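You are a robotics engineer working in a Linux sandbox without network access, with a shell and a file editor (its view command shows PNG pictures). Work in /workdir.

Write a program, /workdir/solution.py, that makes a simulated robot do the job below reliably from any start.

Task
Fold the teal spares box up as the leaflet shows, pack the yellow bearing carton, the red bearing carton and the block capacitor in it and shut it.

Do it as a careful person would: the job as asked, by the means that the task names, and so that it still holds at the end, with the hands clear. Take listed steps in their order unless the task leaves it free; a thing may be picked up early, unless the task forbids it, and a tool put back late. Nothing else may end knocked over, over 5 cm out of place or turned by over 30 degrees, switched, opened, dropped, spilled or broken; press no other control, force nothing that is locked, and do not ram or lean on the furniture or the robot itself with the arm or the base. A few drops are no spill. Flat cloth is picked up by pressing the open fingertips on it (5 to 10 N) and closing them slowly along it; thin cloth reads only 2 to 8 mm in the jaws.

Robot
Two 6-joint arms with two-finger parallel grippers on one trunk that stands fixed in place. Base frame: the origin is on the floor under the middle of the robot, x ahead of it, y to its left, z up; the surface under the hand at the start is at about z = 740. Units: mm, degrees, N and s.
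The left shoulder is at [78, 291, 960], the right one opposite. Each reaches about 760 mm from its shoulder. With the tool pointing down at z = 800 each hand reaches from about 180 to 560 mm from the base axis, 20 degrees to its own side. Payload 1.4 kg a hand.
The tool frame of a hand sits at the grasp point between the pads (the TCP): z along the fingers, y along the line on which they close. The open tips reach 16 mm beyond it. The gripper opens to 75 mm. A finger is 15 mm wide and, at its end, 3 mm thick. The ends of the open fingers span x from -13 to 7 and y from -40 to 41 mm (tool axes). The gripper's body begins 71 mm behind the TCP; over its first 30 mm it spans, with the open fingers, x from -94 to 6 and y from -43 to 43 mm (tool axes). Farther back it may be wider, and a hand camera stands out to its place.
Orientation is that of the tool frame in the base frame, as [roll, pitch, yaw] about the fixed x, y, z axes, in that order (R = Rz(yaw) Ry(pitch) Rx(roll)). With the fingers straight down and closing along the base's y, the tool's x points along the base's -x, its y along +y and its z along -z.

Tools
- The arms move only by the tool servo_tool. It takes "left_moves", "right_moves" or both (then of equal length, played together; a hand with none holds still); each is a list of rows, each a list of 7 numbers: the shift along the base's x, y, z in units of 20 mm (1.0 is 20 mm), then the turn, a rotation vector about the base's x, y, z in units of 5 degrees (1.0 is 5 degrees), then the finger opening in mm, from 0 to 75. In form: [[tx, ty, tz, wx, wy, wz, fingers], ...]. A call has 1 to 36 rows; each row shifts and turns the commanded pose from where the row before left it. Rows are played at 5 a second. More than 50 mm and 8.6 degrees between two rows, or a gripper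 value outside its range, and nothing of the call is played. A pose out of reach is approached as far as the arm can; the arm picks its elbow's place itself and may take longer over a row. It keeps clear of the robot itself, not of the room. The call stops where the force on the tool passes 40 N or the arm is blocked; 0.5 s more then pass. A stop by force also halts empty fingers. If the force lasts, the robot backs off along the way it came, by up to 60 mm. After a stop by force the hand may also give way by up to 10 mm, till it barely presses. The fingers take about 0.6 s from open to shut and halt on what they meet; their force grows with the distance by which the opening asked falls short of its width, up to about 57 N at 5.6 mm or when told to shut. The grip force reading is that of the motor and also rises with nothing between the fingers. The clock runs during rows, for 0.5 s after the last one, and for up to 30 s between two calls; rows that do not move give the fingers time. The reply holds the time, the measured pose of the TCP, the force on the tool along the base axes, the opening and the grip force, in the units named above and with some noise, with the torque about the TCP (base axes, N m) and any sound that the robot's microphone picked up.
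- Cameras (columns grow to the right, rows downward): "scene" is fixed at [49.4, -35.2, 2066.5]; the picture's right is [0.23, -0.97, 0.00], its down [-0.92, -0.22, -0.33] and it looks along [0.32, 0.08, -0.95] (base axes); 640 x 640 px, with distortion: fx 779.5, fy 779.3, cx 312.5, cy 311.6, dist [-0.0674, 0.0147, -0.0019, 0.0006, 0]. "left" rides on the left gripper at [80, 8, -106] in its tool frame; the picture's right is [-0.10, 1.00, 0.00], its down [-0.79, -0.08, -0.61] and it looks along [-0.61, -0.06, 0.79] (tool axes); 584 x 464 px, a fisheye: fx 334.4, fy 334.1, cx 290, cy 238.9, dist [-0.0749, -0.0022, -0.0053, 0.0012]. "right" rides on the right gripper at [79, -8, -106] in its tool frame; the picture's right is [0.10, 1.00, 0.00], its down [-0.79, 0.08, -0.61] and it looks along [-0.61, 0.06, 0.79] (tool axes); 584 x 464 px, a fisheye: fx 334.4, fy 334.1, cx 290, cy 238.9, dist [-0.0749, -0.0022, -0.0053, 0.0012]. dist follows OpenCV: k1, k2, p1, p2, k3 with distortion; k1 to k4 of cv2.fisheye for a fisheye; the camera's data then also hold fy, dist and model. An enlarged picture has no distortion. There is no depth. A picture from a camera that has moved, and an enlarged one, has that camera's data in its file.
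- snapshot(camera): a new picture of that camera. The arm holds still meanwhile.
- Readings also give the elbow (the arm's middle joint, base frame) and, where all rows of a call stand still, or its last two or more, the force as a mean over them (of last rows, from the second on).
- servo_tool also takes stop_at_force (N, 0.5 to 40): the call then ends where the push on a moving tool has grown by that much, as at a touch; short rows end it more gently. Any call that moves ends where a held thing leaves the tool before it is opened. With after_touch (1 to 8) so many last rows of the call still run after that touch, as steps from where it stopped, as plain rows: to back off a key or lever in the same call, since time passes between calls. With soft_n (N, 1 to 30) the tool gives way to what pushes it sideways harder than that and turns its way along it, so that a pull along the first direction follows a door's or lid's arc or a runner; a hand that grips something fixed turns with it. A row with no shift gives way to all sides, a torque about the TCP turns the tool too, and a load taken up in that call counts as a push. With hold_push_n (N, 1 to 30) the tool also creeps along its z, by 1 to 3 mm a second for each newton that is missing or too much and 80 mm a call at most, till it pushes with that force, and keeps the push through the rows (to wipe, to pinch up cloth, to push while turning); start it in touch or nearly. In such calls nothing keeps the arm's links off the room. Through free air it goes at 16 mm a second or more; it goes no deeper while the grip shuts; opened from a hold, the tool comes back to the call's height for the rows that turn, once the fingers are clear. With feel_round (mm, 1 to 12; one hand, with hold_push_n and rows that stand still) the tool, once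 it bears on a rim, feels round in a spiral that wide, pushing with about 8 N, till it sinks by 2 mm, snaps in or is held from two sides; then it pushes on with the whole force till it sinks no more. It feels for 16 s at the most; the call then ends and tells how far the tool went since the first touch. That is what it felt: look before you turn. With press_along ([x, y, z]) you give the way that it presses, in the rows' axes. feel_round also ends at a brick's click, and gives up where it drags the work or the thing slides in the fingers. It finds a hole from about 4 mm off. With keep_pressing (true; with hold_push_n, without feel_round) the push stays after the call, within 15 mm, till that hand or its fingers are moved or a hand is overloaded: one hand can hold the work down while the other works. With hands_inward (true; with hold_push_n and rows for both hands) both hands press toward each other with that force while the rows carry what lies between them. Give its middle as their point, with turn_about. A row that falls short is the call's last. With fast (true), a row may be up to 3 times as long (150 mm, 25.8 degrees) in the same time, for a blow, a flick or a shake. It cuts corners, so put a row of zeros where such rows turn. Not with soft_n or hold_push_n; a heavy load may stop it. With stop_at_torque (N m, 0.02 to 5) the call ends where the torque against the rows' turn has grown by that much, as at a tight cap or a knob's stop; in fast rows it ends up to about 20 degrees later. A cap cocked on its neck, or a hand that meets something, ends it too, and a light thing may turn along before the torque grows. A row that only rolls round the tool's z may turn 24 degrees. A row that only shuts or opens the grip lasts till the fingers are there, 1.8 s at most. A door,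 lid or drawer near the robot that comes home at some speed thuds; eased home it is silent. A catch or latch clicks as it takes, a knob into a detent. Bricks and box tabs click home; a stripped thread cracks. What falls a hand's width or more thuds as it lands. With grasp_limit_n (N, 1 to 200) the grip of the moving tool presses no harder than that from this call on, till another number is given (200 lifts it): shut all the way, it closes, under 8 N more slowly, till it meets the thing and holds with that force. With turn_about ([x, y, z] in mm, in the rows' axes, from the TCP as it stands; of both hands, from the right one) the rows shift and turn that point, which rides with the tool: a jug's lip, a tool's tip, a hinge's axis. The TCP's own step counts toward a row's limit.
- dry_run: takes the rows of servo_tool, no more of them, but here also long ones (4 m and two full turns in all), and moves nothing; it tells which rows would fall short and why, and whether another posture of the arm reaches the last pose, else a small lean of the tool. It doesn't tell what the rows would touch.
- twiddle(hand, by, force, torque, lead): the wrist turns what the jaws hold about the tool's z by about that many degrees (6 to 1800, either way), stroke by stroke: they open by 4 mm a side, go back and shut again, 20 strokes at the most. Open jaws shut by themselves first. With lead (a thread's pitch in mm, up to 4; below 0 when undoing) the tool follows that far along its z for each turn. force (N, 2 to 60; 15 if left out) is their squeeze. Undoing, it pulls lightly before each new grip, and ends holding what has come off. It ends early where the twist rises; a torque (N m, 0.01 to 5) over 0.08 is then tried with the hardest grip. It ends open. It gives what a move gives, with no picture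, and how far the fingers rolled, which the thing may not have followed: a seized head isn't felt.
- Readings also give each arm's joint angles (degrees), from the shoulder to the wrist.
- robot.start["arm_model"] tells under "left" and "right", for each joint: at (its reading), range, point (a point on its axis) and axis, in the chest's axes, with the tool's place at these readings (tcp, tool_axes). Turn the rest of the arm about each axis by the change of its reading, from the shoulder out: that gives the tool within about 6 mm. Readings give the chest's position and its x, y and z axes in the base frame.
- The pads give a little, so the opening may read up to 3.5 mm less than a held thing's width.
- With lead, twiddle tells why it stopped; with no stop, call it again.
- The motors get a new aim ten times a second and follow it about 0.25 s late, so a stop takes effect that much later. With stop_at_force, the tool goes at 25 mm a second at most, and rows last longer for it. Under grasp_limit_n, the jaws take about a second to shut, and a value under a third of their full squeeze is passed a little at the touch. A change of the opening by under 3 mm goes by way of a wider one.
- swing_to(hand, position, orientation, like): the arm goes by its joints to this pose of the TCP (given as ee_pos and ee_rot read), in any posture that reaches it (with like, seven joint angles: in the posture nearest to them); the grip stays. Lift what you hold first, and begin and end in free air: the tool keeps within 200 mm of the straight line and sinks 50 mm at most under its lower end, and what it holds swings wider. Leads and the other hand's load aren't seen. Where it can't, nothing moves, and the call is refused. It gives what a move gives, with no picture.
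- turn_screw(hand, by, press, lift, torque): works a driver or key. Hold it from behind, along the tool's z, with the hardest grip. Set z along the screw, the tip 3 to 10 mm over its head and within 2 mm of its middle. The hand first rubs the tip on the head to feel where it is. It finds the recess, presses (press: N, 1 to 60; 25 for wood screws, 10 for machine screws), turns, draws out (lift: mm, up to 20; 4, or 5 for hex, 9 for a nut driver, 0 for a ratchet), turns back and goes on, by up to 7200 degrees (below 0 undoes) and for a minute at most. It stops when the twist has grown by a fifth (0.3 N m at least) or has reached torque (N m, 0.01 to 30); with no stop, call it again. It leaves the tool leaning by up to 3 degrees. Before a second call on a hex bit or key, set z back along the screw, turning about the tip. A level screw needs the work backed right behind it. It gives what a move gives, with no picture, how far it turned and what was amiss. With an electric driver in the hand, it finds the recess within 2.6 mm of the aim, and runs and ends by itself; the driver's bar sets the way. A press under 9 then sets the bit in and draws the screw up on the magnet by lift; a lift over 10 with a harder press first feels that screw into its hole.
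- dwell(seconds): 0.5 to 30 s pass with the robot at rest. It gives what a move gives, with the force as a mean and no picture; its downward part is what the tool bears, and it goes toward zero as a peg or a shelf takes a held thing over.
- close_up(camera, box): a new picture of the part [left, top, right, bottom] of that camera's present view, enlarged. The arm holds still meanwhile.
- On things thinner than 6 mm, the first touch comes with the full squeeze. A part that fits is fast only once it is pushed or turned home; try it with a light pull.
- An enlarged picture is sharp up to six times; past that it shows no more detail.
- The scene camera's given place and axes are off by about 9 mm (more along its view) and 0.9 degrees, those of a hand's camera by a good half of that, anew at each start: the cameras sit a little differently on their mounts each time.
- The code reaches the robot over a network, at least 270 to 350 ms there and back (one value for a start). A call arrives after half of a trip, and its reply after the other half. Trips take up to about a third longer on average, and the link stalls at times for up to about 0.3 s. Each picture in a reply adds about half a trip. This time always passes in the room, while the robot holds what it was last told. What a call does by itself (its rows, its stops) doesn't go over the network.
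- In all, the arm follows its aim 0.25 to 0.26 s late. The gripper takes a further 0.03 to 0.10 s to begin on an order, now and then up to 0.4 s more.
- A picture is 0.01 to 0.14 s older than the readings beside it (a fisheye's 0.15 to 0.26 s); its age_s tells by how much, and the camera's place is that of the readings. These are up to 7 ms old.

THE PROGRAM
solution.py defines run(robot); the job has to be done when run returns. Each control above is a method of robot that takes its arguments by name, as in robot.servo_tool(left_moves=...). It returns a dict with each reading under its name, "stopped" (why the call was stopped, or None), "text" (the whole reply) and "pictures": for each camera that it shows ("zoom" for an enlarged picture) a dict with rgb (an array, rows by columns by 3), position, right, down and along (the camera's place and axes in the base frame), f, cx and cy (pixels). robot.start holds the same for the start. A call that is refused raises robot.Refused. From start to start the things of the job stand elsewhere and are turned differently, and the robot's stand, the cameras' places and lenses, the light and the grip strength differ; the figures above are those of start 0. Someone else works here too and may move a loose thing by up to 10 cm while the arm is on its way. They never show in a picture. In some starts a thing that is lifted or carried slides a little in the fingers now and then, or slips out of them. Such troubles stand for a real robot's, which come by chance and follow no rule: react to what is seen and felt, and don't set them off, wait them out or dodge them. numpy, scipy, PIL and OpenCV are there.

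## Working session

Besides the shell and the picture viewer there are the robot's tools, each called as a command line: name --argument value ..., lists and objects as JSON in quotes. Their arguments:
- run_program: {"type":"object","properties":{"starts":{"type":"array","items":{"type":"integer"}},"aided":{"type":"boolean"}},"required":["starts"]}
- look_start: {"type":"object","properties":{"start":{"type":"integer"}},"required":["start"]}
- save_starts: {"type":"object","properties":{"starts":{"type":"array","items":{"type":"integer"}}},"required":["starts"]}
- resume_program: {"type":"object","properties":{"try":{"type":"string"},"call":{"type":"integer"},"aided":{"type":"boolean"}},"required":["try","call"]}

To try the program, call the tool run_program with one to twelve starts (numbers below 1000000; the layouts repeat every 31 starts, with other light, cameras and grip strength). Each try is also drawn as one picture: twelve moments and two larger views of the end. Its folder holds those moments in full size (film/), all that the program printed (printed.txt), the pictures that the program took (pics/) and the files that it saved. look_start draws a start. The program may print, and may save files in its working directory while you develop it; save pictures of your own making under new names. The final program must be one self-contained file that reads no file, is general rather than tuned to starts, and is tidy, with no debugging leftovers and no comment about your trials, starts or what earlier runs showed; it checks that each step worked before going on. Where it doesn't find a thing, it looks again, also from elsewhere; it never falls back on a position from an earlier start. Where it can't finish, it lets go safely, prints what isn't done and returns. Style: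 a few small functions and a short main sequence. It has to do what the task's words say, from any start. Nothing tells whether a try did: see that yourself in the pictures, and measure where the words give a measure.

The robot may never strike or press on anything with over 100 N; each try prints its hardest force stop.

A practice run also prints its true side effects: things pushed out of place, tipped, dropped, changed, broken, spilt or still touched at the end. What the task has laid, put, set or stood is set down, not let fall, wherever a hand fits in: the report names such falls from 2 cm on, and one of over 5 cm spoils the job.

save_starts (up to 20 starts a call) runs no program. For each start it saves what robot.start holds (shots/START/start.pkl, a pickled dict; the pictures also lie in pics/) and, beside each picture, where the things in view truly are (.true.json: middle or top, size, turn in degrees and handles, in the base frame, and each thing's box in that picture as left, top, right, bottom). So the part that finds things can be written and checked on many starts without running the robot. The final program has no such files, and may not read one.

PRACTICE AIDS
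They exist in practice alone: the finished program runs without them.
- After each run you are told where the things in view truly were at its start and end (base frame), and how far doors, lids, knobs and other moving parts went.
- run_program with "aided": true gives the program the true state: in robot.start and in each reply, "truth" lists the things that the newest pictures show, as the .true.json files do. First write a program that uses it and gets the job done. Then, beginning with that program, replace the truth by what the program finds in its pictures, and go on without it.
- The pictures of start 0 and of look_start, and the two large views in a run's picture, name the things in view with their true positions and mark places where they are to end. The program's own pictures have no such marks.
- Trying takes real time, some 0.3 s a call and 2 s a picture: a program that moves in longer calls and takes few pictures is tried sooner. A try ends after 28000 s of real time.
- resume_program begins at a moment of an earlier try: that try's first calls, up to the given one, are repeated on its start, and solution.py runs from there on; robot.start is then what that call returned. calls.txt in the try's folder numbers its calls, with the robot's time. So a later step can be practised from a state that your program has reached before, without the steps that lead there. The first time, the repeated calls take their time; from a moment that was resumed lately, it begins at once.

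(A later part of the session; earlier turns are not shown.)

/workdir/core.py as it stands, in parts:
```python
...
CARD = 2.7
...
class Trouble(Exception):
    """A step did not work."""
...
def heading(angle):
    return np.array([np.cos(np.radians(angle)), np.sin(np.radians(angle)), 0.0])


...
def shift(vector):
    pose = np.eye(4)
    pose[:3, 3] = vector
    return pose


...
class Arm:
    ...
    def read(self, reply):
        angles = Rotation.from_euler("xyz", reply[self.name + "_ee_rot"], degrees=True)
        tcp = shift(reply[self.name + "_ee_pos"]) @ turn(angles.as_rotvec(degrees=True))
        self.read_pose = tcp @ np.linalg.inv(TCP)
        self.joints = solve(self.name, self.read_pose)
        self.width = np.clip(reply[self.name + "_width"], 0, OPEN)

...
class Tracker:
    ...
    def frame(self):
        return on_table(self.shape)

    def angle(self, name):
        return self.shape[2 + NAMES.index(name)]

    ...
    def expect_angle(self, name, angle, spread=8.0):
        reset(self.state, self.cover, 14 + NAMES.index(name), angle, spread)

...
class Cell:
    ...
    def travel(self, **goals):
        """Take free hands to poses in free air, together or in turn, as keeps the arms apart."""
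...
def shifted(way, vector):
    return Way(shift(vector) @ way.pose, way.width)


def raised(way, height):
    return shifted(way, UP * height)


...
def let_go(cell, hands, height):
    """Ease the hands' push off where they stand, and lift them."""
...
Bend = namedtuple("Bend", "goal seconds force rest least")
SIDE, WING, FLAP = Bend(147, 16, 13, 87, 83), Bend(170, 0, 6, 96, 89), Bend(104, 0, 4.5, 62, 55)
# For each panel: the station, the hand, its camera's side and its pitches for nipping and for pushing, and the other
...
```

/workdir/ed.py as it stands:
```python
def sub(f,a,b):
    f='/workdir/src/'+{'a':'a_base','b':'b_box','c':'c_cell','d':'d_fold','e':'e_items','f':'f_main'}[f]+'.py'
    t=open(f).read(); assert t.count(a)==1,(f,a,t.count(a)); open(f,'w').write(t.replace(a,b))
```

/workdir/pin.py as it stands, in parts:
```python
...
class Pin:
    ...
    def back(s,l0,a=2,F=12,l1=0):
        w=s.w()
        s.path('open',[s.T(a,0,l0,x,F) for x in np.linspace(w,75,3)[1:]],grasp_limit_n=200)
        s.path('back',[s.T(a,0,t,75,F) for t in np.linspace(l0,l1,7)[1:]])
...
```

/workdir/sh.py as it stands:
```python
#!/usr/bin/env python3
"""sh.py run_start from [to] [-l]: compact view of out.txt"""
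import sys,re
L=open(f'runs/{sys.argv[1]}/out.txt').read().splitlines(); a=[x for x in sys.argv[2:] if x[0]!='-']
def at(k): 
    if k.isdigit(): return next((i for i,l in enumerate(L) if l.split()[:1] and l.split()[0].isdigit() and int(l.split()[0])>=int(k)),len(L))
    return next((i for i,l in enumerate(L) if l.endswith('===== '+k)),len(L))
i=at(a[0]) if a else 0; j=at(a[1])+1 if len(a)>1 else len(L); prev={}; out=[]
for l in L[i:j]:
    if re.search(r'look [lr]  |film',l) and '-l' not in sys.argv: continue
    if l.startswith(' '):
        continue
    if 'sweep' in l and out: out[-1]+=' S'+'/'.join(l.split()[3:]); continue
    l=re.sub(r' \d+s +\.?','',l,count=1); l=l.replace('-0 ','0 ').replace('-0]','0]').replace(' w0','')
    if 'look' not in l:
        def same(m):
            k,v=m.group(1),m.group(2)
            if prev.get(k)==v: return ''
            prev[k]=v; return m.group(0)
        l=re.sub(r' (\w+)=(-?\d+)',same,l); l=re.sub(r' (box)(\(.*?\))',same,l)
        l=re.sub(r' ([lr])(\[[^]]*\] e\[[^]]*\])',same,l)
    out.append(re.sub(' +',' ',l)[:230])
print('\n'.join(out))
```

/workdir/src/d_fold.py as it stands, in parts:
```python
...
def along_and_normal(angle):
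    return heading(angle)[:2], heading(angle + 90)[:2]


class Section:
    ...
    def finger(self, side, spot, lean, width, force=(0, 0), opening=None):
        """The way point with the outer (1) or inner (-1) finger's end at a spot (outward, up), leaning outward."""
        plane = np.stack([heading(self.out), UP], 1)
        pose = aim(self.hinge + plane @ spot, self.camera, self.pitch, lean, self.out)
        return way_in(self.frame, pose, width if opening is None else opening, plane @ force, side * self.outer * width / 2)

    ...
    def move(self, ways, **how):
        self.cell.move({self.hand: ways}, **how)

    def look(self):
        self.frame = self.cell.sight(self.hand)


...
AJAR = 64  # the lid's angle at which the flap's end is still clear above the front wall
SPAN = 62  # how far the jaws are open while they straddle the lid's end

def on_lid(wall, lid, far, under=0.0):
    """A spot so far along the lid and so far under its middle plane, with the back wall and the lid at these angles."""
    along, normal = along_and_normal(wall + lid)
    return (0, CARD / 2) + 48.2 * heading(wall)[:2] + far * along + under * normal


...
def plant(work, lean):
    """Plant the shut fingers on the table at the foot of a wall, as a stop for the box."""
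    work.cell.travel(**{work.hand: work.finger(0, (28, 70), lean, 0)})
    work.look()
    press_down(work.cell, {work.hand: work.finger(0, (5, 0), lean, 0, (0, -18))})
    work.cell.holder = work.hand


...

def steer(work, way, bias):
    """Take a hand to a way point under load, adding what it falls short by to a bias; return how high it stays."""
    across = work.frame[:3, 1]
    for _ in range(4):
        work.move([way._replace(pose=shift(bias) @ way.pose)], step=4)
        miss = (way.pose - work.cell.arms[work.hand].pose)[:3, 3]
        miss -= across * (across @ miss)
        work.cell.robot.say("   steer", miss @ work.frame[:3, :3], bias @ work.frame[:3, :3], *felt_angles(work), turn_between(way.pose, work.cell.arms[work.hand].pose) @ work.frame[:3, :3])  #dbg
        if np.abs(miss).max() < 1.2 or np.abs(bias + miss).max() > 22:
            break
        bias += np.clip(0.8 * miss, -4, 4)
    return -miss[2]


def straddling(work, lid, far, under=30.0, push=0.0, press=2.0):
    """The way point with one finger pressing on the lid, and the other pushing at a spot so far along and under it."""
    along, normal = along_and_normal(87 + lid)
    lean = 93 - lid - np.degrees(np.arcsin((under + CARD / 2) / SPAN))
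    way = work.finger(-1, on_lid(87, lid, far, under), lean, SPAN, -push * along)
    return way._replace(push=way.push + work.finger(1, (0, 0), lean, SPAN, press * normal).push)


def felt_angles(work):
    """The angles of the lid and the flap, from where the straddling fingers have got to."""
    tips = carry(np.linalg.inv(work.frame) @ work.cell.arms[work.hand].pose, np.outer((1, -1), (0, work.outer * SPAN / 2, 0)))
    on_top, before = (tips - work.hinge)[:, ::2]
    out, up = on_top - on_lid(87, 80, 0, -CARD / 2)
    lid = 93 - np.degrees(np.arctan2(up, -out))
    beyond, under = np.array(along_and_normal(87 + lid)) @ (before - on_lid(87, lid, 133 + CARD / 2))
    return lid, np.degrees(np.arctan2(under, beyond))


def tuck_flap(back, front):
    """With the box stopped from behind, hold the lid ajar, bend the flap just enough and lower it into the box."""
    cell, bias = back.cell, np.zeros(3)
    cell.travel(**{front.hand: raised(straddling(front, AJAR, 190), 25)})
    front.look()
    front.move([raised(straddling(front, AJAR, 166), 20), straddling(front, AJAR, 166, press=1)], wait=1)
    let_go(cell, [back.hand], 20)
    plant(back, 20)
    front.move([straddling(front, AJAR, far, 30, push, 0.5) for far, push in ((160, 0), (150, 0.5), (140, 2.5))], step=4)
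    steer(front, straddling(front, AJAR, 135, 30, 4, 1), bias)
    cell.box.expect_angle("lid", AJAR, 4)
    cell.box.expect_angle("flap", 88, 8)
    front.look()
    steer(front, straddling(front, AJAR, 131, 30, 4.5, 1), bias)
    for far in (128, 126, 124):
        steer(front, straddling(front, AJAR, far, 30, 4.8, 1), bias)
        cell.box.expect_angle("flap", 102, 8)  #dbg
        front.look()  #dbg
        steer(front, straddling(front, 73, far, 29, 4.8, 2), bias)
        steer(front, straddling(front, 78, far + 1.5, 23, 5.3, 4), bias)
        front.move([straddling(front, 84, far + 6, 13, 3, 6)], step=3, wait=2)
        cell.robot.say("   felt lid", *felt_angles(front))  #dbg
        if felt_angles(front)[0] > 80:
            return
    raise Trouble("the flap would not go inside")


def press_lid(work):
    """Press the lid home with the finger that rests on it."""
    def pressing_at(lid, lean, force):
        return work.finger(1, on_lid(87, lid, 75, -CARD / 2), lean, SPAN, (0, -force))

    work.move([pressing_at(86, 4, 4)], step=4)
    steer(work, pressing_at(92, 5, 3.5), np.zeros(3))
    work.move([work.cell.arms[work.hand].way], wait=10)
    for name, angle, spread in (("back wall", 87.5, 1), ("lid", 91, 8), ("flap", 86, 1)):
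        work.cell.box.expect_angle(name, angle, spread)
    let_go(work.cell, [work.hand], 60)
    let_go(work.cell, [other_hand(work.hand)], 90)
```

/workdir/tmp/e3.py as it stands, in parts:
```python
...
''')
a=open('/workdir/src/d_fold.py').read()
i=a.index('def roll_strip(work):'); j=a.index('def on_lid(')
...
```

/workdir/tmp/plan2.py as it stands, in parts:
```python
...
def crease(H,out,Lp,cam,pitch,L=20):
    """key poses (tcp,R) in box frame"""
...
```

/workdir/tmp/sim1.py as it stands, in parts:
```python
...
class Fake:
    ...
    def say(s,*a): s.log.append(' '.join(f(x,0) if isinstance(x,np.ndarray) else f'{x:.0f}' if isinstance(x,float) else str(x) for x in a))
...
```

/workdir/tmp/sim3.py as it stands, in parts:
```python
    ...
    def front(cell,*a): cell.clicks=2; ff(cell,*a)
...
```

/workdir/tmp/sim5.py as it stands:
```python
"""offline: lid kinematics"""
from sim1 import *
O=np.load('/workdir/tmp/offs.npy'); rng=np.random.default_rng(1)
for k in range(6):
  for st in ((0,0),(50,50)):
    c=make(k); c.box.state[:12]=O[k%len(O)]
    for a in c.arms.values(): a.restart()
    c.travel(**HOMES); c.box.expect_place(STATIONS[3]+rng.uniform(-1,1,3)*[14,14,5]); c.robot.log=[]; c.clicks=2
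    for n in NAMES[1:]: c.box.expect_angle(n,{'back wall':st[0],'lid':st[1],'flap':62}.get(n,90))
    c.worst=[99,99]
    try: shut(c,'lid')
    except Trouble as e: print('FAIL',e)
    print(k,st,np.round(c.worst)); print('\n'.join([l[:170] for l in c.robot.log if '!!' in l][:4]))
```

```bash
cd /workdir; ./sh.py 046_start147 381 | cut -c1-180 | head -90
```

```text
381 r[-37 -2 114] e[-1 -2 -3] w70 F[0 0 -2] box(362,82,0,-84,t0) lf=54 lid=64 wt=88 rlw=95 llw=97 iw=91 fw=89 lfe=90 rs=89 ls=90 bw=90 
382 r[20 -3 86] e[-2 -3 -4] F[-1 0 -3] box(361,87,0,-85,t0) lid=61 bw=89 rbe=90 lbe=90 
383 r[10 -4 68] e[4 -4 -8] F[-1 0 -3] lid=80 bw=90 
383TROUBLE induced (272, 1.1, [33, 33, 25])
385 l[-193 -13 85] e[-1 -1 0] w40 r[11 -3 213] e[1 1 -2] w12 box(361,88,0,-85,t0) lf=50 lid=46 rbe=89 
386 l[-162 -3 32] e[-1 -3 -1] w75 r[367 -74 144] e[-2 0 -1] w75 bw=51 
388look l 78 1.3 [27 50 50 58] [356.9 86.7 -83.1] off [0.8 0.3 -1.0 4.5 -2.3 0.1] fw=87 wt=84 iw=94 bw=51 lid=50 flap=58 ls=89 lfe=90 lbe=89 lw=96 rs=89 rfe=86 rbe=88 rw=94
388AGAIN
389 r[125 -2 60] e[-2 -2 -2] 
390 l[-100 -2 71] e[-1 -2 -1] 
391look l 163 1.2 [24] [352.9 91.5 -83.6] off [0.7 0.1 -0.7 4.1 -2.0 -0.2] fw=86 wt=84 iw=94 bw=52 lid=44 flap=50 ls=88 lfe=90 lbe=89 lw=96 rs=89 rfe=83 rbe=88 rw=94
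392 l[-78 -3 10] e[-1 -3 -1] box(361,87,0,-85,t0) bw=50 
393 l[-78 -1 5] e[-2 -1 2] F[0 0 -18] 
394look r 108 0.2 [8] [353.1 92.2 -83.9] off [0.6 -0.6 0.9 0.3 0.0 0.4] fw=86 wt=84 iw=94 bw=52 lid=44 flap=50 ls=88 lfe=90 lbe=89 lw=96 rs=88 rfe=82 rbe=88 rw=94
395 r[109 -1 59] e[-1 -1 -2] l[-77 -2 5] e[-1 -2 2] F[0 0 -18] 
396 r[91 0 64] e[-2 0 -1] F[-1 0 0] F[1 0 -18] box(361,88,0,-85,t0) lid=47 bw=63  S14/15/1.0
397 r[70 -1 67] e[-4 -1 0] F[-2 0 -1] l[-77 -3 5] e[-1 -2 2] F[1 0 -18] lid=50 bw=80  S29/32/1.0
398 r[50 -1 66] e[-6 -1 1] F[-3 0 -1] l[-77 -2 5] e[-1 -2 2] F[1 0 -18] lid=63 bw=90 rbe=90  S45/45/0.9
399 r[22 -5 77] e[-1 -5 -7] F[-1 0 -2] F[0 0 -18] box(361,88,0,-86,t0) lid=68 
400 l[-77 -7 12] e[0 -5 0] box(361,88,0,-85,t0) 
401 l[-182 -3 72] e[-1 -2 0] bw=89 
402 l[-76 0 141] e[0 0 -1] w62 
403look l 137 0.5 [8] [351.0 93.5 -83.7] off [0.8 0.4 -0.4 3.8 -2.0 -0.2] fw=86 wt=84 iw=94 bw=89 lid=68 flap=49 ls=89 lfe=90 lbe=89 lw=96 rs=88 rfe=83 rbe=88 rw=94
404 l[-57 -3 103] e[-3 -3 -2] w62 F[0 0 -1] lid=69 
405 r[23 -3 102] e[-1 1 -2] lid=66 bw=88 
406 r[101 2 70] e[0 0 -2] 
407look r 134 3.3 [38 39 46] [351.7 93.4 -83.7] off [0.9 -0.6 0.9 0.3 0.1 0.4] fw=86 wt=84 iw=94 bw=88 lid=66 flap=49 ls=89 lfe=90 lbe=89 lw=96 rs=88 rfe=83 rbe=88 rw=94
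408 r[74 1 11] e[-3 1 0] bw=87 lid=67 
409 r[74 3 5] e[-3 3 3] F[0 0 -18] box(361,89,0,-85,t0) 
410 l[-30 -1 91] e[2 0 -2] w62 F[2 0 -2] r[72 2 5] e[-4 2 3] F[-1 0 -18] bw=85 lf=73 lid=72 
411 l[-27 1 87] e[1 2 -3] w62 F[3 0 -3] F[-2 0 -18] box(361,88,0,-86,t0) lf=75 lid=75 lbe=89 rbe=89 llw=96 
411steer [-1.2 -0.0 3.1] [0.0 0.0 0.0] 65.3 92.7 [0.5 -0.7 0.3]
412 l[-27 1 88] e[2 1 -5] w62 F[3 0 -3] F[-2 0 -18] 
412steer [-0.7 -0.0 2.1] [-0.9 -0.0 2.4] 64.8 91.3 [0.4 -0.7 0.3]
413 l[-27 1 90] e[2 1 -5] w62 F[3 0 -3] F[-2 0 -18] lf=74 
413steer [-0.5 -0.0 0.7] [-1.5 -0.0 4.2] 64.0 90.6 [0.4 -0.7 0.3]
414look l 135 0.5 [13] [351.6 92.3 -83.4] off [0.9 0.5 -0.2 3.9 -2.1 -0.1] fw=83 wt=84 iw=94 bw=87 lid=72 flap=80 ls=89 lfe=90 lbe=89 lw=96 rs=88 rfe=82 rbe=88 rw=94
415 l[-26 2 89] e[-1 2 -4] w62 F[3 0 -3] r[71 3 6] e[-5 3 4] F[-2 0 -18] box(362,88,0,-86,t0) lf=83 lid=74 
415steer [2.2 -0.0 -0.1] [-1.5 0.0 4.2] 64.6 92.2 [0.8 -0.4 -0.1]
416 l[-26 2 89] e[-2 2 -4] w62 F[3 0 -3] r[71 2 5] e[-4 2 3] F[-2 0 -18] lf=84 
416steer [1.7 -0.0 -0.1] [0.3 0.0 4.1] 64.4 93.1 [0.6 -0.3 0.3]
417 l[-25 2 89] e[-3 2 -4] w62 F[3 0 -3] F[-2 0 -18] lf=85 
417steer [1.3 0.0 -0.3] [1.7 0.0 4.0] 64.2 93.8 [0.7 -0.2 0.3]
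418 w62 F[3 0 -3] F[-2 0 -18] lf=87 
418steer [0.6 -0.0 -0.1] [2.8 0.0 3.8] 64.1 95.0 [0.6 0.2 0.2]
419 l[-24 2 88] e[-5 2 -3] w62 F[4 0 -3] F[-2 0 -18] lf=91 
419steer [2.3 -0.0 -0.8] [2.8 0.0 3.8] 64.4 97.0 [0.6 0.4 0.2]
420 l[-24 2 87] e[-7 2 -3] w63 F[4 0 -3] F[-2 0 -18] lf=92 
420steer [2.1 -0.0 -0.3] [4.6 0.0 3.2] 64.7 97.5 [0.8 0.7 0.0]
421 l[-23 2 86] e[-8 2 -4] w63 F[4 0 -3] F[-2 0 -18] lf=94 
421steer [1.8 0.0 0.8] [6.3 0.0 2.9] 65.5 98.5 [0.8 0.9 -0.0]
422 l[-23 2 87] e[-9 2 -4] w63 F[4 0 -3] F[-2 0 -18] 
422steer [1.7 -0.0 0.5] [7.8 0.0 3.5] 65.3 98.5 [0.9 1.1 -0.1]
423look l 132 1.8 [27] [352.2 92.3 -83.7] off [0.9 0.6 -0.2 4.0 -2.0 -0.1] fw=84 wt=84 iw=94 bw=84 lid=75 flap=98 ls=89 lfe=90 lbe=89 lw=96 rs=88 rfe=79 rbe=88 rw=94
424 l[-28 0 69] e[-11 0 -7] w63 F[4 0 -4] r[71 2 5] e[-5 2 3] F[-2 0 -18] box(362,88,1,-86,t0) bw=86 lid=82 rfe=90 rlw=94 
424steer [2.2 0.0 2.8] [9.1 0.1 3.9] 76.5 97.2 [0.6 2.4 0.0]
425 l[-27 0 71] e[-13 0 -7] w63 F[4 0 -4] F[-2 0 -18] 
425steer [1.7 0.0 1.3] [10.9 0.1 6.2] 75.2 98.2 [0.6 2.4 0.0]
426 l[-27 0 72] e[-14 0 -7] w63 F[4 0 -4] F[-2 0 -18] lf=95 lid=81 
426steer [1.3 0.0 0.3] [12.3 0.1 7.2] 74.4 98.7 [0.6 2.4 0.0]
427 l[-26 0 72] e[-14 0 -7] w63 F[4 0 -4] F[-2 0 -18] lf=98 
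427steer [0.3 -0.0 -0.0] [13.3 0.1 7.4] 73.9 101.0 [0.5 2.4 0.0]
428 l[-27 0 64] e[-14 0 -9] w63 F[4 0 -5] r[71 2 5] e[-4 2 3] F[-2 0 -18] lf=99 lid=83 llw=95 
428steer [0.6 0.0 1.9] [13.3 0.1 7.4] 80.9 100.6 [0.7 3.3 -0.3]
429 l[-27 0 65] e[-14 0 -10] w63 F[4 0 -5] F[-2 0 -18] 
429steer [0.3 0.0 1.4] [13.8 0.1 9.0] 80.5 101.4 [0.7 3.3 -0.3]
430 l[-26 0 65] e[-14 0 -11] w63 F[4 0 -5] F[-2 0 -18] 
430steer [0.1 -0.0 0.9] [14.0 0.1 10.1] 80.1 101.7 [0.7 3.3 -0.3]
431 l[-30 0 56] e[-1 0 -5] w63 F[2 0 -6] F[-1 0 -18] box(362,88,0,-86,t0) bw=87 lid=88 lf=90 
431felt lid 88.1 86.6
432 l[-33 -1 59] e[-2 -1 -4] w62 F[0 0 -4] r[71 1 5] e[-4 2 3] F[0 0 -18] lid=90 lf=89 
433 l[-32 -1 53] e[0 -1 -3] w62 F[0 0 -4] F[0 0 -18] bw=88 lid=95 rbe=90 lf=85 
433steer [0.0 -0.0 3.2] [0.0 0.0 0.0] 94.2 -72.8 [0.0 -0.6 -0.0]
434 l[-32 -1 54] e[-1 -1 -5] w62 F[0 0 -4] F[0 0 -18] 
434steer [0.5 -0.0 2.2] [0.0 -0.0 2.6] 93.5 -66.7 [0.0 -0.5 0.1]
435 l[-32 -1 54] e[-1 -1 -6] w62 F[0 0 -4] F[0 0 -18] 
435steer [0.3 -0.0 1.9] [0.4 -0.0 4.3] 93.2 -67.8 [0.0 -0.4 0.1]
436 l[-33 0 56] e[-2 0 -6] w62 F[0 0 -4] F[0 0 -18] 
436steer [1.3 0.0 0.3] [0.7 -0.0 5.8] 92.2 -57.4 [0.2 -0.0 0.2]
437 l[-33 0 55] e[-2 0 -6] w62 F[0 0 -4] F[0 0 -18] 
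438 l[-36 -1 120] e[-3 -1 -2] w62 rs=90 
439 r[69 2 91] e[-2 1 -2] box(363,94,0,-85,t0) 
440 l[-163 -3 32] e[-2 -3 -1] w75 r[376 -64 143] e[-1 0 -2] w75 
442look l 125 2.3 [20] [351.4 95.8 -84.0] off [0.8 0.1 0.1 4.1 -1.6 -0.0] fw=84 wt=84 iw=94 bw=87 lid=92 flap=86 ls=89 lfe=90 lbe=89 lw=96 rs=90 rfe=78 rbe=88 rw=94
442===== lid
442ALL DONE
443 l[-160 -6 85] e[-2 -1 0] w75 r[379 -61 214] e[-1 0 -1] w75 
444 l[-197 -3 143] e[-1 -2 -2] w75 r[380 -61 143] e[-2 0 -2] w75 
```

```bash
cd /workdir && python3 - <<'EOF'
from ed import sub
sub('d','SPAN = 62 ','SPAN = 66 ')
sub('d','under=30.0','under=36.0')
s=open('src/d_fold.py').read()
i=s.index('    front.move([raised(straddling(front, AJAR, 166), 20)'); j=s.index('def press_lid(')
s=s[:i]+'''    front.move([raised(straddling(front, AJAR, 168), 20), straddling(front, AJAR, 168, press=1)], wait=1)
    let_go(cell, [back.hand], 20)
    plant(back, 20)
    front.move([straddling(front, AJAR, far, 36, push, 0.5) for far, push in ((162, 0), (152, 0.5), (141, 2))], step=4)
    steer(front, straddling(front, AJAR, 135, 36, 3.2, 1), bias)
    cell.box.expect_angle("lid", AJAR, 4)
    cell.box.expect_angle("flap", 88, 8)
    front.look()
    steer(front, straddling(front, AJAR, 130.5, 36, 3.7, 1), bias)
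    for far in (127, 125, 123):
        steer(front, straddling(front, AJAR, far, 36, 4, 1), bias)
        cell.box.expect_angle("flap", 102, 8)  #dbg
        front.look()  #dbg
        steer(front, straddling(front, 73, far + 0.5, 32, 4.3, 2), bias)
        steer(front, straddling(front, 78, far + 2.5, 24, 5, 4), bias)
        front.move([straddling(front, 84, far + 7, 13, 3, 6)], step=3, wait=2)
        cell.robot.say("   felt lid", *felt_angles(front))  #dbg
        lid, flap = felt_angles(front)
        if lid > 80.5 and flap > 68:
            return
    raise Trouble("the flap would not go inside")


'''+s[j:]
s=s.replace('''    work.move([pressing_at(86, 4, 4)], step=4)
    steer(work, pressing_at(92, 5, 3.5), np.zeros(3))''','''    work.move([pressing_at(86, 4, 3.5)], step=4)
    steer(work, pressing_at(92, 5, 2.5), np.zeros(3))''')
s=s.replace("on_lid(87, lid, 75, -CARD / 2)","on_lid(87, lid, 72, -CARD / 2)")
open('src/d_fold.py','w').write(s)
EOF
./build.py; cd tmp; python3 sim5.py | grep -v '^$' | tr '\n' ' '
```

```text
0 (0, 0) [27.  8.] 0 (50, 50) [31. 11.] 1 (0, 0) [33.  8.] 1 (50, 50) [33. 16.] 2 (0, 0) [21. 10.] 2 (50, 50) [22. 13.] 3 (0, 0) [19. 12.] 3 (50, 50) [19. 15.] 4 (0, 0) [30.  8.] 4 (50, 50) [30. 15.] 5 (0, 0) [26. 10.] 5 (50, 50) [27. 14.] 
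```

resume_program --try "042_start147" --call 358 --aided true

```text
start 147: the program ran to its end; ended at 1196 s after 121 calls; force stops 0; side effects: none; picture: runs/047_start147/film.png
truly, at the start (base frame, mm): teal spares box middle [467.0, -171.0, 741.0], turned -85.0 degrees; bearing carton middle [292.0, 84.0, 748.0], turned -123.0 degrees; teal spares box inside top [469.0, -171.0, 743.0], turned -85.0 degrees; bearing carton middle [400.0, 79.0, 748.0], turned -147.0 degrees; block capacitor middle [462.0, -390.0, 750.0], turned 5.0 degrees; teal spares box inner wall middle [317.0, -184.0, 741.0], turned to 0.0 degrees (shut 90.0, open 0.0); teal spares box wall top middle [344.0, -182.0, 741.0], turned to -0.0 degrees (shut 90.0, open 0.0); teal spares box front wall middle [372.0, -179.0, 741.0], turned to -0.0 degrees (shut 90.0, open 0.0); teal spares box right front ear middle [379.0, -280.0, 741.0], turned to -0.0 degrees (shut 90.0, open 0.0); teal spares box left front ear middle [361.0, -79.0, 741.0], turned to -0.0 degrees (shut 90.0, open 0.0); teal spares box right side middle [476.0, -271.0, 741.0], turned to -0.0 degrees (shut 90.0, open 0.0); teal spares box left side middle [458.0, -70.0, 741.0], turned to -0.0 degrees (shut 90.0, open 0.0); teal spares box back wall middle [562.0, -162.0, 741.0], turned to -0.0 degrees (shut 90.0, open 0.0); teal spares box right back ear middle [571.0, -262.0, 741.0], turned to 0.0 degrees (shut 90.0, open 0.0); teal spares box left back ear middle [553.0, -62.0, 741.0], turned to 0.0 degrees (shut 90.0, open 0.0); teal spares box lid middle [653.0, -154.0, 741.0], turned to 0.0 degrees (shut 90.0, open 0.0)
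truly, at the end (base frame, mm): teal spares box middle [359.0, 83.0, 741.0], turned 174.0 degrees; teal spares box wall top middle [367.0, 151.0, 790.0], turned to 87.4 degrees (shut 90.0, open 0.0); teal spares box right front ear middle [320.0, 156.0, 766.0], turned to 89.6 degrees (shut 90.0, open 0.0); teal spares box front wall middle [367.0, 154.0, 766.0], turned to 89.4 degrees (shut 90.0, open 0.0); teal spares box inner wall middle [367.0, 147.0, 766.0], turned to 91.8 degrees (shut 90.0, open 0.0); teal spares box lid flap middle [366.0, 143.0, 768.0], turned to 86.3 degrees (shut 90.0, open 0.0); teal spares box lid middle [359.0, 76.0, 789.0], turned to 93.4 degrees (shut 90.0, open 0.0); teal spares box right side middle [283.0, 91.0, 766.0], turned to 89.4 degrees (shut 90.0, open 0.0); teal spares box right lid wing middle [288.0, 86.0, 770.0], turned to 91.8 degrees (shut 90.0, open 0.0); teal spares box left side middle [436.0, 74.0, 766.0], turned to 89.4 degrees (shut 90.0, open 0.0); teal spares box right back ear middle [302.0, 20.0, 766.0], turned to 89.4 degrees (shut 90.0, open 0.0); teal spares box back wall middle [351.0, 11.0, 766.0], turned to 87.4 degrees (shut 90.0, open 0.0); box leaflet middle [667.0, 217.0, 873.0], turned -90.0 degrees
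truly, parts that move: teal spares box inner wall turns from 90 (shut) to 0 (open) degrees: 0 at the start, 0 to 92.4 on the way, 91.8 at the end; teal spares box wall top turns from 90 (shut) to 0 (open) degrees: -0 at the start, -0 to 88.3 on the way, 87.4 at the end; teal spares box front wall turns from 90 (shut) to 0 (open) degrees: -0 at the start, -0 to 89.7 on the way, 89.4 at the end; teal spares box right front ear turns from 90 (shut) to 0 (open) degrees: -0 at the start, -0 to 89.6 on the way, 89.6 at the end; teal spares box left front ear turns from 90 (shut) to 0 (open) degrees: -0 at the start, -0 to -0 on the way, -0 at the end; teal spares box right side turns from 90 (shut) to 0 (open) degrees: -0 at the start, -0 to 89.4 on the way, 89.4 at the end; teal spares box left side turns from 90 (shut) to 0 (open) degrees: -0 at the start, -0 to 89.8 on the way, 89.4 at the end; teal spares box back wall turns from 90 (shut) to 0 (open) degrees: -0 at the start, -0 to 90.5 on the way, 87.4 at the end
```

```bash
cd /workdir; ./sh.py 047_start147 399 | cut -c1-150 | grep -v "^[0-9]*look" | sed -E 's/ r\[[^]]*\] e\[[^]]*\]//; s/ w6[0-9]//' | head -70
```

```text
399 l[-77 -7 12] e[0 -4 0] box(361,90,0,-85,t0) fw=89 iw=92 lid=67 wt=88 rlw=95 bw=90 lf=54 rbe=90 llw=96 lbe=90 rs=89 
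400 l[-182 -4 73] e[-1 -3 0] ls=89 
401 l[-77 -2 139] e[0 -2 0] 
403 l[-60 -4 101] e[-3 -4 -3] F[0 0 -1] lid=68 
404 lid=65 bw=89 
405 bw=88 lid=66 
407 wt=87 
408 F[0 0 -18] 
409 l[-41 0 97] e[-7 0 7] F[2 0 -1] F[-1 0 -18] box(362,90,0,-86,t0) bw=85 lf=59 
410 l[-39 0 97] e[-10 0 9] F[2 0 -2] F[-1 0 -18] box(362,91,0,-86,t0) bw=84 lf=60 lid=67 
410steer [10.2 0.0 -9.4] [0.0 0.0 0.0] 61.9 71.4 [0.2 -0.1 -0.3]
411 l[-38 0 97] e[-14 0 13] F[2 0 -2] F[-1 0 -18] 
411steer [9.7 -0.0 -9.4] [4.1 0.5 -4.0] 61.9 71.8 [0.0 0.2 -0.3]
412 l[-38 0 96] e[-18 0 16] F[2 0 -2] F[-1 0 -18] lf=58 lbe=89 rbe=89 
412steer [9.6 0.0 -8.5] [8.1 0.9 -8.0] 62.4 71.5 [-0.1 0.6 -0.4]
413 l[-38 0 96] e[-22 0 21] F[2 0 -2] F[-1 0 -18] lf=57 
413steer [9.4 0.0 -8.5] [12.2 1.3 -12.0] 62.5 71.0 [-0.3 1.2 -0.5]
415 l[-40 0 97] e[-32 -2 27] F[3 0 -3] F[-1 0 -18] box(363,91,0,-86,t0) bw=83 lf=56 
415steer [15.7 0.0 -11.5] [16.3 1.9 -16.0] 63.3 64.7 [-1.2 2.9 0.3]
416 l[-40 0 97] e[-35 -2 29] F[3 0 -3] F[-2 0 -18] box(363,90,0,-87,t0) lf=55 
416steer [18.7 -0.0 -13.3] [16.3 1.9 -16.0] 63.5 63.9 [-1.1 3.5 0.1]
418 l[-46 0 84] e[-38 -2 30] w70 F[3 0 -3] F[-2 0 -18] box(364,90,1,-87,t1) bw=85 lf=52 lid=72 rlw=94 
418steer [22.1 0.0 -13.9] [16.2 2.0 -16.0] 71.0 57.5 [-1.0 4.3 0.2]
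419 l[-49 1 82] e[-40 -1 32] w72 F[4 0 -5] F[-2 0 -18] box(365,89,2,-88,t1) lf=43 lid=74 llw=95 rlw=93 
419steer [24.0 0.0 -16.3] [16.2 2.0 -16.0] 73.7 47.6 [-1.4 4.3 -0.4]
420 l[-50 1 83] e[-23 1 22] w72 F[2 0 -6] F[-1 0 -18] box(365,89,1,-88,t1) lf=41 
420felt lid 73.4 44.6
421 l[-41 1 95] e[-38 -1 28] F[3 0 -3] F[-2 0 -18] box(365,89,0,-88,t0) bw=84 lf=55 lid=67 
421steer [21.5 0.0 -12.0] [16.2 2.0 -16.0] 64.9 62.1 [-0.7 3.4 -0.7]
423 l[-46 0 83] e[-40 -2 29] w70 F[3 0 -3] F[-2 0 -18] box(365,89,2,-88,t1) bw=85 lf=51 lid=73 llw=94 rlw=92 
423steer [23.9 0.0 -13.2] [16.2 2.3 -16.0] 71.7 57.2 [-1.0 4.3 0.2]
424 l[-49 0 78] e[-43 -2 29] w72 F[4 0 -5] F[-2 0 -18] box(366,89,3,-89,t2) bw=86 lf=39 lid=77 
424steer [26.8 0.0 -13.5] [16.2 2.3 -16.0] 75.9 43.0 [-1.3 4.7 -0.3]
425 l[-51 1 80] e[-26 1 20] w72 F[2 0 -6] F[-1 0 -18] lf=38 lid=76 
425felt lid 75.2 40.0
426 l[-42 1 94] e[-40 -1 28] F[3 0 -3] F[-2 0 -18] box(366,89,1,-89,t0) bw=84 lf=54 lid=68 left hand out of reach, approached 
426: [221.4, 228.6, 1175.6]
left hand out of reach, approached as far as the arm can: row 7 (row 7: the arm would meet the other arm; short by 4.0 mm and 1.0 degrees)
right_ee_pos: [364.7, 13.6, 755.5]
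r
426TROUBLE a hand could not get where it should (124, 1.2, [34, 86, 70, 62])
428 l[-2 0 68] e[40 -2 -25] w75 w12 box(365,81,0,-89,t0) lid=71 lf=118 
431 w75 lf=117 
432 l[-161 -1 33] e[0 -1 0] w75 box(361,85,0,-95,t0) bw=48 lid=43 lf=68 
434AGAIN
435 lid=53 bw=50 
436 l[-99 1 72] e[1 1 -1] lid=49 bw=51 
438 l[-77 2 13] e[-1 2 1] box(361,84,0,-95,t0) lid=48 bw=52 
439 l[-78 2 4] e[-1 2 2] F[0 0 -18] 
441 l[-78 2 4] e[0 1 1] F[0 0 -18] box(360,84,0,-95,t0) lid=51 bw=61 
442 F[-1 0 0] l[-78 2 4] e[0 0 1] F[1 0 -18] lid=53 bw=78  S14/15/1.0
443 F[-2 0 -1] F[1 0 -18] lid=59 bw=90 lbe=90 rbe=90  S27/27/1.0
444 F[-1 0 -2] l[-78 2 4] e[1 0 1] F[0 0 -18] box(359,85,0,-96,t0) lid=65 
445 l[-78 1 14] e[0 0 1] box(359,84,0,-96,t0) 
446 l[-184 -1 72] e[-1 0 -1] lid=66 
447 l[-76 0 139] e[1 0 -1] bw=89 
449 l[-59 -1 102] e[-1 -1 -2] F[0 0 -1] 
450 lid=65 bw=88 
451 lid=66 
453 
454 F[0 0 -18] 
455 l[-32 2 90] e[3 1 -1] F[2 0 -1] F[-1 0 -18] box(359,83,0,-96,t0) bw=84 lf=77 rbe=89 lbe=89 lid=69 
456 l[-25 4 86] e[5 3 -1] F[2 0 -2] F[-1 0 -18] lf=90 
456steer [-5.0 0.0 1.4] [0.0 0.0 0.0] 62.8 98.2 [0.4 -0.8 0.0]
457 l[-27 4 87] e[7 4 -2] F[2 0 -2] F[-1 0 -18] lf=89 
457steer [-3.0 -0.0 1.1] [-4.0 0.0 1.1] 63.3 95.0 [0.4 -0.8 0.0]
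458 l[-29 3 87] e[7 3 -3] F[2 0 -2] F[-1 0 -18] lf=86 lid=70 
458steer [-0.6 0.0 1.1] [-6.4 -0.0 2.0] 64.2 90.8 [0.3 -0.8 0.0]
460 l[-26 1 85] e[5 1 -3] F[3 0 -3] F[-1 0 -18] box(359,82,0,-96,t0) lf=89 
460steer [1.0 -0.0 1.0] [-6.4 -0.2 2.0] 64.5 95.4 [0.2 -1.2 0.0]
```

```bash
cd /workdir && grep -h -A1 "out of reach" runs/04[0-2]_start*/out.txt | grep -o "approached as far.*" | sort | uniq -c | sort -rn | head -20; grep -c "could not get" runs/04[12]_start*/out.txt | tr '\n' ' '; for s in 136 137 138 140 141 143 144 145 146 147; do ./sh.py 042_start$s right_wing flap | grep -o "lf=[0-9]*" | tr '\n' ' '; echo; done
```

```text
      4 approached as far as the arm can: row 4 (row 4: the arm would meet the robot's body; short by 4.0 mm and 0.0 degrees)
      4 approached as far as the arm can: row 1 (row 1: the arm would meet the robot's body; short by 4.0 mm and 0.0 degrees)
      4 approached as far as the arm can: row 1 (row 1: the arm would meet the robot's body; short by 3.0 mm and 0.0 degrees)
      2 approached as far as the arm can: row 6 (row 6: the arm would meet the robot's body; short by 1.0 mm and 8.0 degrees)
      2 approached as far as the arm can: row 4 (row 4: the arm would meet the robot's body; short by 4.0 mm and 1.0 degrees)
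      2 approached as far as the arm can: row 4 (row 4: the arm would meet the robot's body; short by 3.0 mm and 0.0 degrees)
      2 approached as far as the arm can: row 2 (row 2: the arm would meet the robot's body; short by 1.0 mm and 8.0 degrees)
      2 approached as far as the arm can: row 1 (row 1: the arm would meet the robot's body; short by 5.0 mm and 0.0 degrees)
      2 approached as far as the arm can: row 1 (row 1: the arm would meet the robot's body; short by 13.0 mm and 2.0 degrees)
      2 approached as far as the arm can: row 1 (row 1: the arm would meet the other arm; short by 9.0 mm and 2.0 degrees)
      2 approached as far as the arm can: row 1 (row 1: the arm would meet the other arm; short by 22.0 mm and 3.0 degrees)
runs/041_start124/out.txt:0 runs/041_start125/out.txt:0 runs/041_start126/out.txt:0 runs/041_start127/out.txt:0 runs/041_start128/out.txt:2 runs/041_start129/out.txt:0 runs/041_start130/out.txt:0 runs/041_start131/out.txt:0 runs/041_start132/out.txt:0 runs/041_start133/out.txt:0 runs/041_start134/out.txt:0 runs/041_start135/out.txt:7 runs/042_start136/out.txt:0 runs/042_start137/out.txt:0 runs/042_start138/out.txt:0 runs/042_start139/out.txt:0 runs/042_start140/out.txt:0 runs/042_start141/out.txt:0 runs/042_start142/out.txt:0 runs/042_start143/out.txt:0 runs/042_start144/out.txt:0 runs/042_start145/out.txt:0 runs/042_start146/out.txt:0 runs/042_start147/out.txt:0 lf=31 lf=10 lf=28 lf=54 lf=70 lf=94 lf=109 lf=110 lf=58 
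lf=2 lf=30 lf=10 lf=29 lf=68 lf=95 lf=114 lf=62 
lf=2 lf=4 lf=5 lf=39 lf=15 lf=37 lf=77 lf=103 lf=113 lf=58 
lf=33 lf=11 lf=31 lf=62 lf=81 lf=106 lf=112 lf=58 
lf=2 lf=30 lf=10 lf=26 lf=55 lf=73 lf=97 lf=110 lf=59 
lf=2 lf=32 lf=11 lf=30 lf=58 lf=75 lf=98 lf=109 lf=55 
lf=34 lf=12 lf=32 lf=62 lf=86 lf=113 lf=61 lf=60 
lf=32 lf=11 lf=31 lf=74 lf=98 lf=112 lf=60 
lf=34 lf=12 lf=30 lf=64 lf=88 lf=116 lf=62 
lf=35 lf=12 lf=30 lf=66 lf=93 lf=116 lf=62 
```

```bash
cd /workdir && for s in 137 143 136 144; do echo "== $s"; ./sh.py 042_start$s block_capacitor | grep -v look | tail -32 | grep -oE "^[0-9]+|(lf|lid|bw)=[0-9-]*" | tr '\n' ' ' | sed -E 's/([0-9]{3} )+([0-9]{3} )/\2/g'; echo; done
```

```text
== 137
415 lf=95 lid=54 416 lf=418 lf=99 lid=57 bw=88 419 lf=120 lid=52 bw=90 420 lf=121 lid=54 421 lf=114 lid=59 bw=86 422 lf=112 lid=64 bw=87 423 lf=116 lid=68 bw=90 424 lf=101 lid=78 bw=86 425 lf=89 426 lf=102 lid=82 427 lf=104 bw=87 lid=86 428 lf=107 lid=87 430 lf=92 lid=81 bw=86 435 
== 143
407 lf=72 lid=71 408 lf=92 lid=70 bw=84 409 lf=91 lid=71 410 lf=86 lid=72 bw=85 411 lf=87 lid=75 412 lf=88 lid=76 bw=86 413 lf=92 lid=70 bw=84 414 lf=91 416 lf=89 lid=76 bw=85 417 lf=96 lid=72 bw=90 418 lf=94 lid=74 bw=89 419 lf=89 lid=78 bw=86 429 
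== 136
398 lf=72 bw=84 399 lf=80 lid=70 400 lf=81 lid=71 401 lf=80 lid=72 bw=85 402 lf=93 lid=70 bw=84 403 lid=71 404 lf=92 405 lf=91 lid=75 bw=85 406 lf=94 lid=79 bw=87 407 lf=92 lid=82 bw=86 409 lf=91 bw=87 lid=87 410 lf=87 lid=92 411 bw=88 lf=86 lid=94 413 lf=85 418 
== 144
410 lf=71 lid=73 bw=85 411 lf=72 412 lf=68 lid=72 413 lf=81 414 lf=83 415 lf=103 lid=71 416 lf=101 lid=70 bw=84 417 lf=99 bw=85 418 lf=101 lid=74 bw=86 419 lf=106 lid=79 bw=88 420 lf=94 bw=86 lid=83 421 lf=92 422 lf=91 bw=87 lid=87 423 lf=87 lid=93 424 bw=88 lf=85 lid=95 431 
```

```bash
cd /workdir && python3 - <<'EOF'
from ed import sub
sub('d','SPAN = 66 ','SPAN = 64 ')
s=open('src/d_fold.py').read()
i=s.index('def steer('); j=s.index('def felt_angles(')
s=s[:i]+'''def steer(work, way, bias):
    """Take a hand to a way point under load, adding what it falls short by to a bias; False if it is held up."""
    across = work.frame[:3, 1]
    for _ in range(4):
        work.move([way._replace(pose=shift(bias) @ way.pose)], step=4)
        miss = (way.pose - work.cell.arms[work.hand].pose)[:3, 3]
        miss -= across * (across @ miss)
        work.cell.robot.say("   steer", miss @ work.frame[:3, :3], bias @ work.frame[:3, :3], *felt_angles(work))  #dbg
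        if np.abs(miss).max() < 1.2 or np.abs(bias + miss).max() > 20:
            break
        bias += np.clip(0.8 * miss, -4, 4)
    return np.abs(miss).max() < 6


def straddling(work, lid, flap, radius, moment=0.0, press=1.0):
    """The way point with one finger pressing on the lid and the other bending the flap, so far from its crease."""
    along, normal = along_and_normal(87 + lid + flap)
    spot = on_lid(87, lid, 133) + radius * along - CARD / 2 * normal
    lean = 93 - lid - np.degrees(np.arcsin((radius * heading(flap)[1] + CARD / 2) / SPAN))
    way = work.finger(-1, spot, lean, SPAN, moment / radius * normal)
    return way._replace(push=way.push + work.finger(1, spot, lean, SPAN, press * heading(177 + lid)[:2]).push)


'''+s[j:]
i=s.index('def tuck_flap('); j=s.index('def press_lid(')
s=s[:i]+'''def guide_flap(work, rest, goal, radius):
    """Bend the flap from its rest to a goal and lower the lid; True if the flap has gone in behind the front wall."""
    def bending(flap, lid=AJAR, radius=radius, press=1.0):
        return straddling(work, lid, flap, radius, np.interp(flap, [rest, 102], [0, 125]), press)

    bias = np.zeros(3)
    work.move([bending(flap, press=0.5) for flap in np.linspace(rest - 12, 82, 5)], step=4)
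    if not steer(work, bending(88), bias):
        return False
    work.cell.box.expect_angle("lid", AJAR, 4)
    work.cell.box.expect_angle("flap", 88, 8)
    work.look()
    ways = [bending(goal - 6), bending(goal), bending(goal, 73, radius - 2, 2), bending(goal, 78, 24, 4)]
    if not all(steer(work, way, bias) for way in ways):
        return False
    work.move([straddling(work, 84, 92, 13, 40, 6)], step=3, wait=2)
    lid, flap = felt_angles(work)
    work.cell.robot.say("   felt", lid, flap)  #dbg
    return lid > 80.5 and flap > 68


def tuck_flap(back, front):
    """Take the lid over with the jaws astride its end, stop the box from behind and guide the flap into it."""
    cell = back.cell
    ready = straddling(front, AJAR, 38, 42)
    cell.travel(**{front.hand: shifted(ready, front.frame[:3, :3] @ (-20, 0, 38))})
    front.look()
    rest, ready = np.clip(cell.box.angle("flap"), 42, 75), straddling(front, AJAR, 38, 42)
    front.move([raised(ready, 20), ready], wait=1)
    let_go(cell, [back.hand], 20)
    plant(back, 20)
    for goal, radius in ((102, 33), (105, 28), (110, 28)):
        if guide_flap(front, rest, goal, radius):
            return
        front.move([straddling(front, AJAR, flap, 28) for flap in (88, 60, 38)], step=4)
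    raise Trouble("the flap would not go inside")


'''+s[j:]
open('src/d_fold.py','w').write(s)
sub('f','Bend(104, 0, 4.5, 62, 55)','Bend(104, 0, 4.5, 60, 52)')
EOF
./build.py; cd tmp; python3 sim5.py | grep -v '^$' | tr '\n' ' '
```

```text
0 (0, 0) [9. 8.]   !! clear 9 margin 42 [368 -2 812] [38 26 100 27 -5 43] 0 (50, 50) [26. 10.] 1 (0, 0) [16.  8.] 1 (50, 50) [29. 14.] 2 (0, 0) [ 7. 10.]   !! clear 7 margin 42 [366 -6 812] [38 25 101 29 -4 35] 2 (50, 50) [15. 11.] 3 (0, 0) [10. 12.]   !! clear 10 margin 13 [342 130 848] [-24 34 75 81 5 -36] 3 (50, 50) [11. 13.]   !! clear 11 margin 14 [342 135 848] [-23 33 77 80 5 -38] 4 (0, 0) [15.  8.] 4 (50, 50) [22. 13.] 5 (0, 0) [ 3. 10.]   !! clear 3 margin 41 [376 -24 812] [32 25 101 30 -11 26] 5 (50, 50) [21. 12.] 
```

resume_program --try "042_start147" --call 358 --aided true

```text
start 147: the program ran to its end; ended at 1282 s after 172 calls; force stops 0; side effects: none; picture: runs/048_start147/film.png
truly, at the start (base frame, mm): teal spares box middle [467.0, -171.0, 741.0], turned -85.0 degrees; bearing carton middle [292.0, 84.0, 748.0], turned -123.0 degrees; teal spares box inside top [469.0, -171.0, 743.0], turned -85.0 degrees; bearing carton middle [400.0, 79.0, 748.0], turned -147.0 degrees; block capacitor middle [462.0, -390.0, 750.0], turned 5.0 degrees; teal spares box inner wall middle [317.0, -184.0, 741.0], turned to 0.0 degrees (shut 90.0, open 0.0); teal spares box wall top middle [344.0, -182.0, 741.0], turned to -0.0 degrees (shut 90.0, open 0.0); teal spares box front wall middle [372.0, -179.0, 741.0], turned to -0.0 degrees (shut 90.0, open 0.0); teal spares box right front ear middle [379.0, -280.0, 741.0], turned to -0.0 degrees (shut 90.0, open 0.0); teal spares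 box left front ear middle [361.0, -79.0, 741.0], turned to -0.0 degrees (shut 90.0, open 0.0); teal spares box right side middle [476.0, -271.0, 741.0], turned to -0.0 degrees (shut 90.0, open 0.0); teal spares box left side middle [458.0, -70.0, 741.0], turned to -0.0 degrees (shut 90.0, open 0.0); teal spares box back wall middle [562.0, -162.0, 741.0], turned to -0.0 degrees (shut 90.0, open 0.0); teal spares box right back ear middle [571.0, -262.0, 741.0], turned to 0.0 degrees (shut 90.0, open 0.0); teal spares box left back ear middle [553.0, -62.0, 741.0], turned to 0.0 degrees (shut 90.0, open 0.0); teal spares box lid middle [653.0, -154.0, 741.0], turned to 0.0 degrees (shut 90.0, open 0.0)
truly, at the end (base frame, mm): teal spares box middle [362.0, 95.0, 741.0], turned -179.0 degrees; teal spares box wall top middle [361.0, 163.0, 790.0], turned to 87.5 degrees (shut 90.0, open 0.0); teal spares box front wall middle [361.0, 167.0, 766.0], turned to 89.4 degrees (shut 90.0, open 0.0); teal spares box inner wall middle [361.0, 160.0, 766.0], turned to 91.6 degrees (shut 90.0, open 0.0); teal spares box right front ear middle [314.0, 163.0, 766.0], turned to 89.6 degrees (shut 90.0, open 0.0); teal spares box right side middle [285.0, 94.0, 766.0], turned to 89.1 degrees (shut 90.0, open 0.0); teal spares box lid flap middle [363.0, 38.0, 918.0], turned to 49.0 degrees (shut 90.0, open 0.0); teal spares box left side middle [439.0, 96.0, 766.0], turned to 89.1 degrees (shut 90.0, open 0.0); teal spares box right lid wing middle [292.0, 24.0, 842.0], turned to 92.9 degrees (shut 90.0, open 0.0); teal spares box left lid wing middle [433.0, 26.0, 842.0], turned to 94.6 degrees (shut 90.0, open 0.0); teal spares box lid middle [363.0, 7.0, 843.0], turned to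 52.4 degrees (shut 90.0, open 0.0); teal spares box right back ear middle [313.0, 26.0, 766.0], turned to 89.0 degrees (shut 90.0, open 0.0); teal spares box left back ear middle [413.0, 27.0, 766.0], turned to 88.7 degrees (shut 90.0, open 0.0); teal spares box back wall middle [363.0, 8.0, 760.0], turned to 49.9 degrees (shut 90.0, open 0.0); box leaflet middle [667.0, 217.0, 873.0], turned -90.0 degrees
truly, parts that move: teal spares box inner wall turns from 90 (shut) to 0 (open) degrees: 0 at the start, 0 to 92.3 on the way, 91.6 at the end; teal spares box wall top turns from 90 (shut) to 0 (open) degrees: -0 at the start, -0 to 88.4 on the way, 87.5 at the end; teal spares box front wall turns from 90 (shut) to 0 (open) degrees: -0 at the start, -0 to 90.1 on the way, 89.4 at the end; teal spares box right front ear turns from 90 (shut) to 0 (open) degrees: -0 at the start, -0 to 89.6 on the way, 89.6 at the end; teal spares box left front ear turns from 90 (shut) to 0 (open) degrees: -0 at the start, -0 to -0 on the way, -0 at the end; teal spares box right side turns from 90 (shut) to 0 (open) degrees: -0 at the start, -0 to 89.4 on the way, 89.1 at the end; teal spares box left side turns from 90 (shut) to 0 (open) degrees: -0 at the start, -0 to 89.8 on the way, 89.1 at the end; teal spares box back wall turns from 90 (shut) to 0 (open) degrees: -0 at the start, -0 to 90.5 on the way, 49.9 at the end
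```

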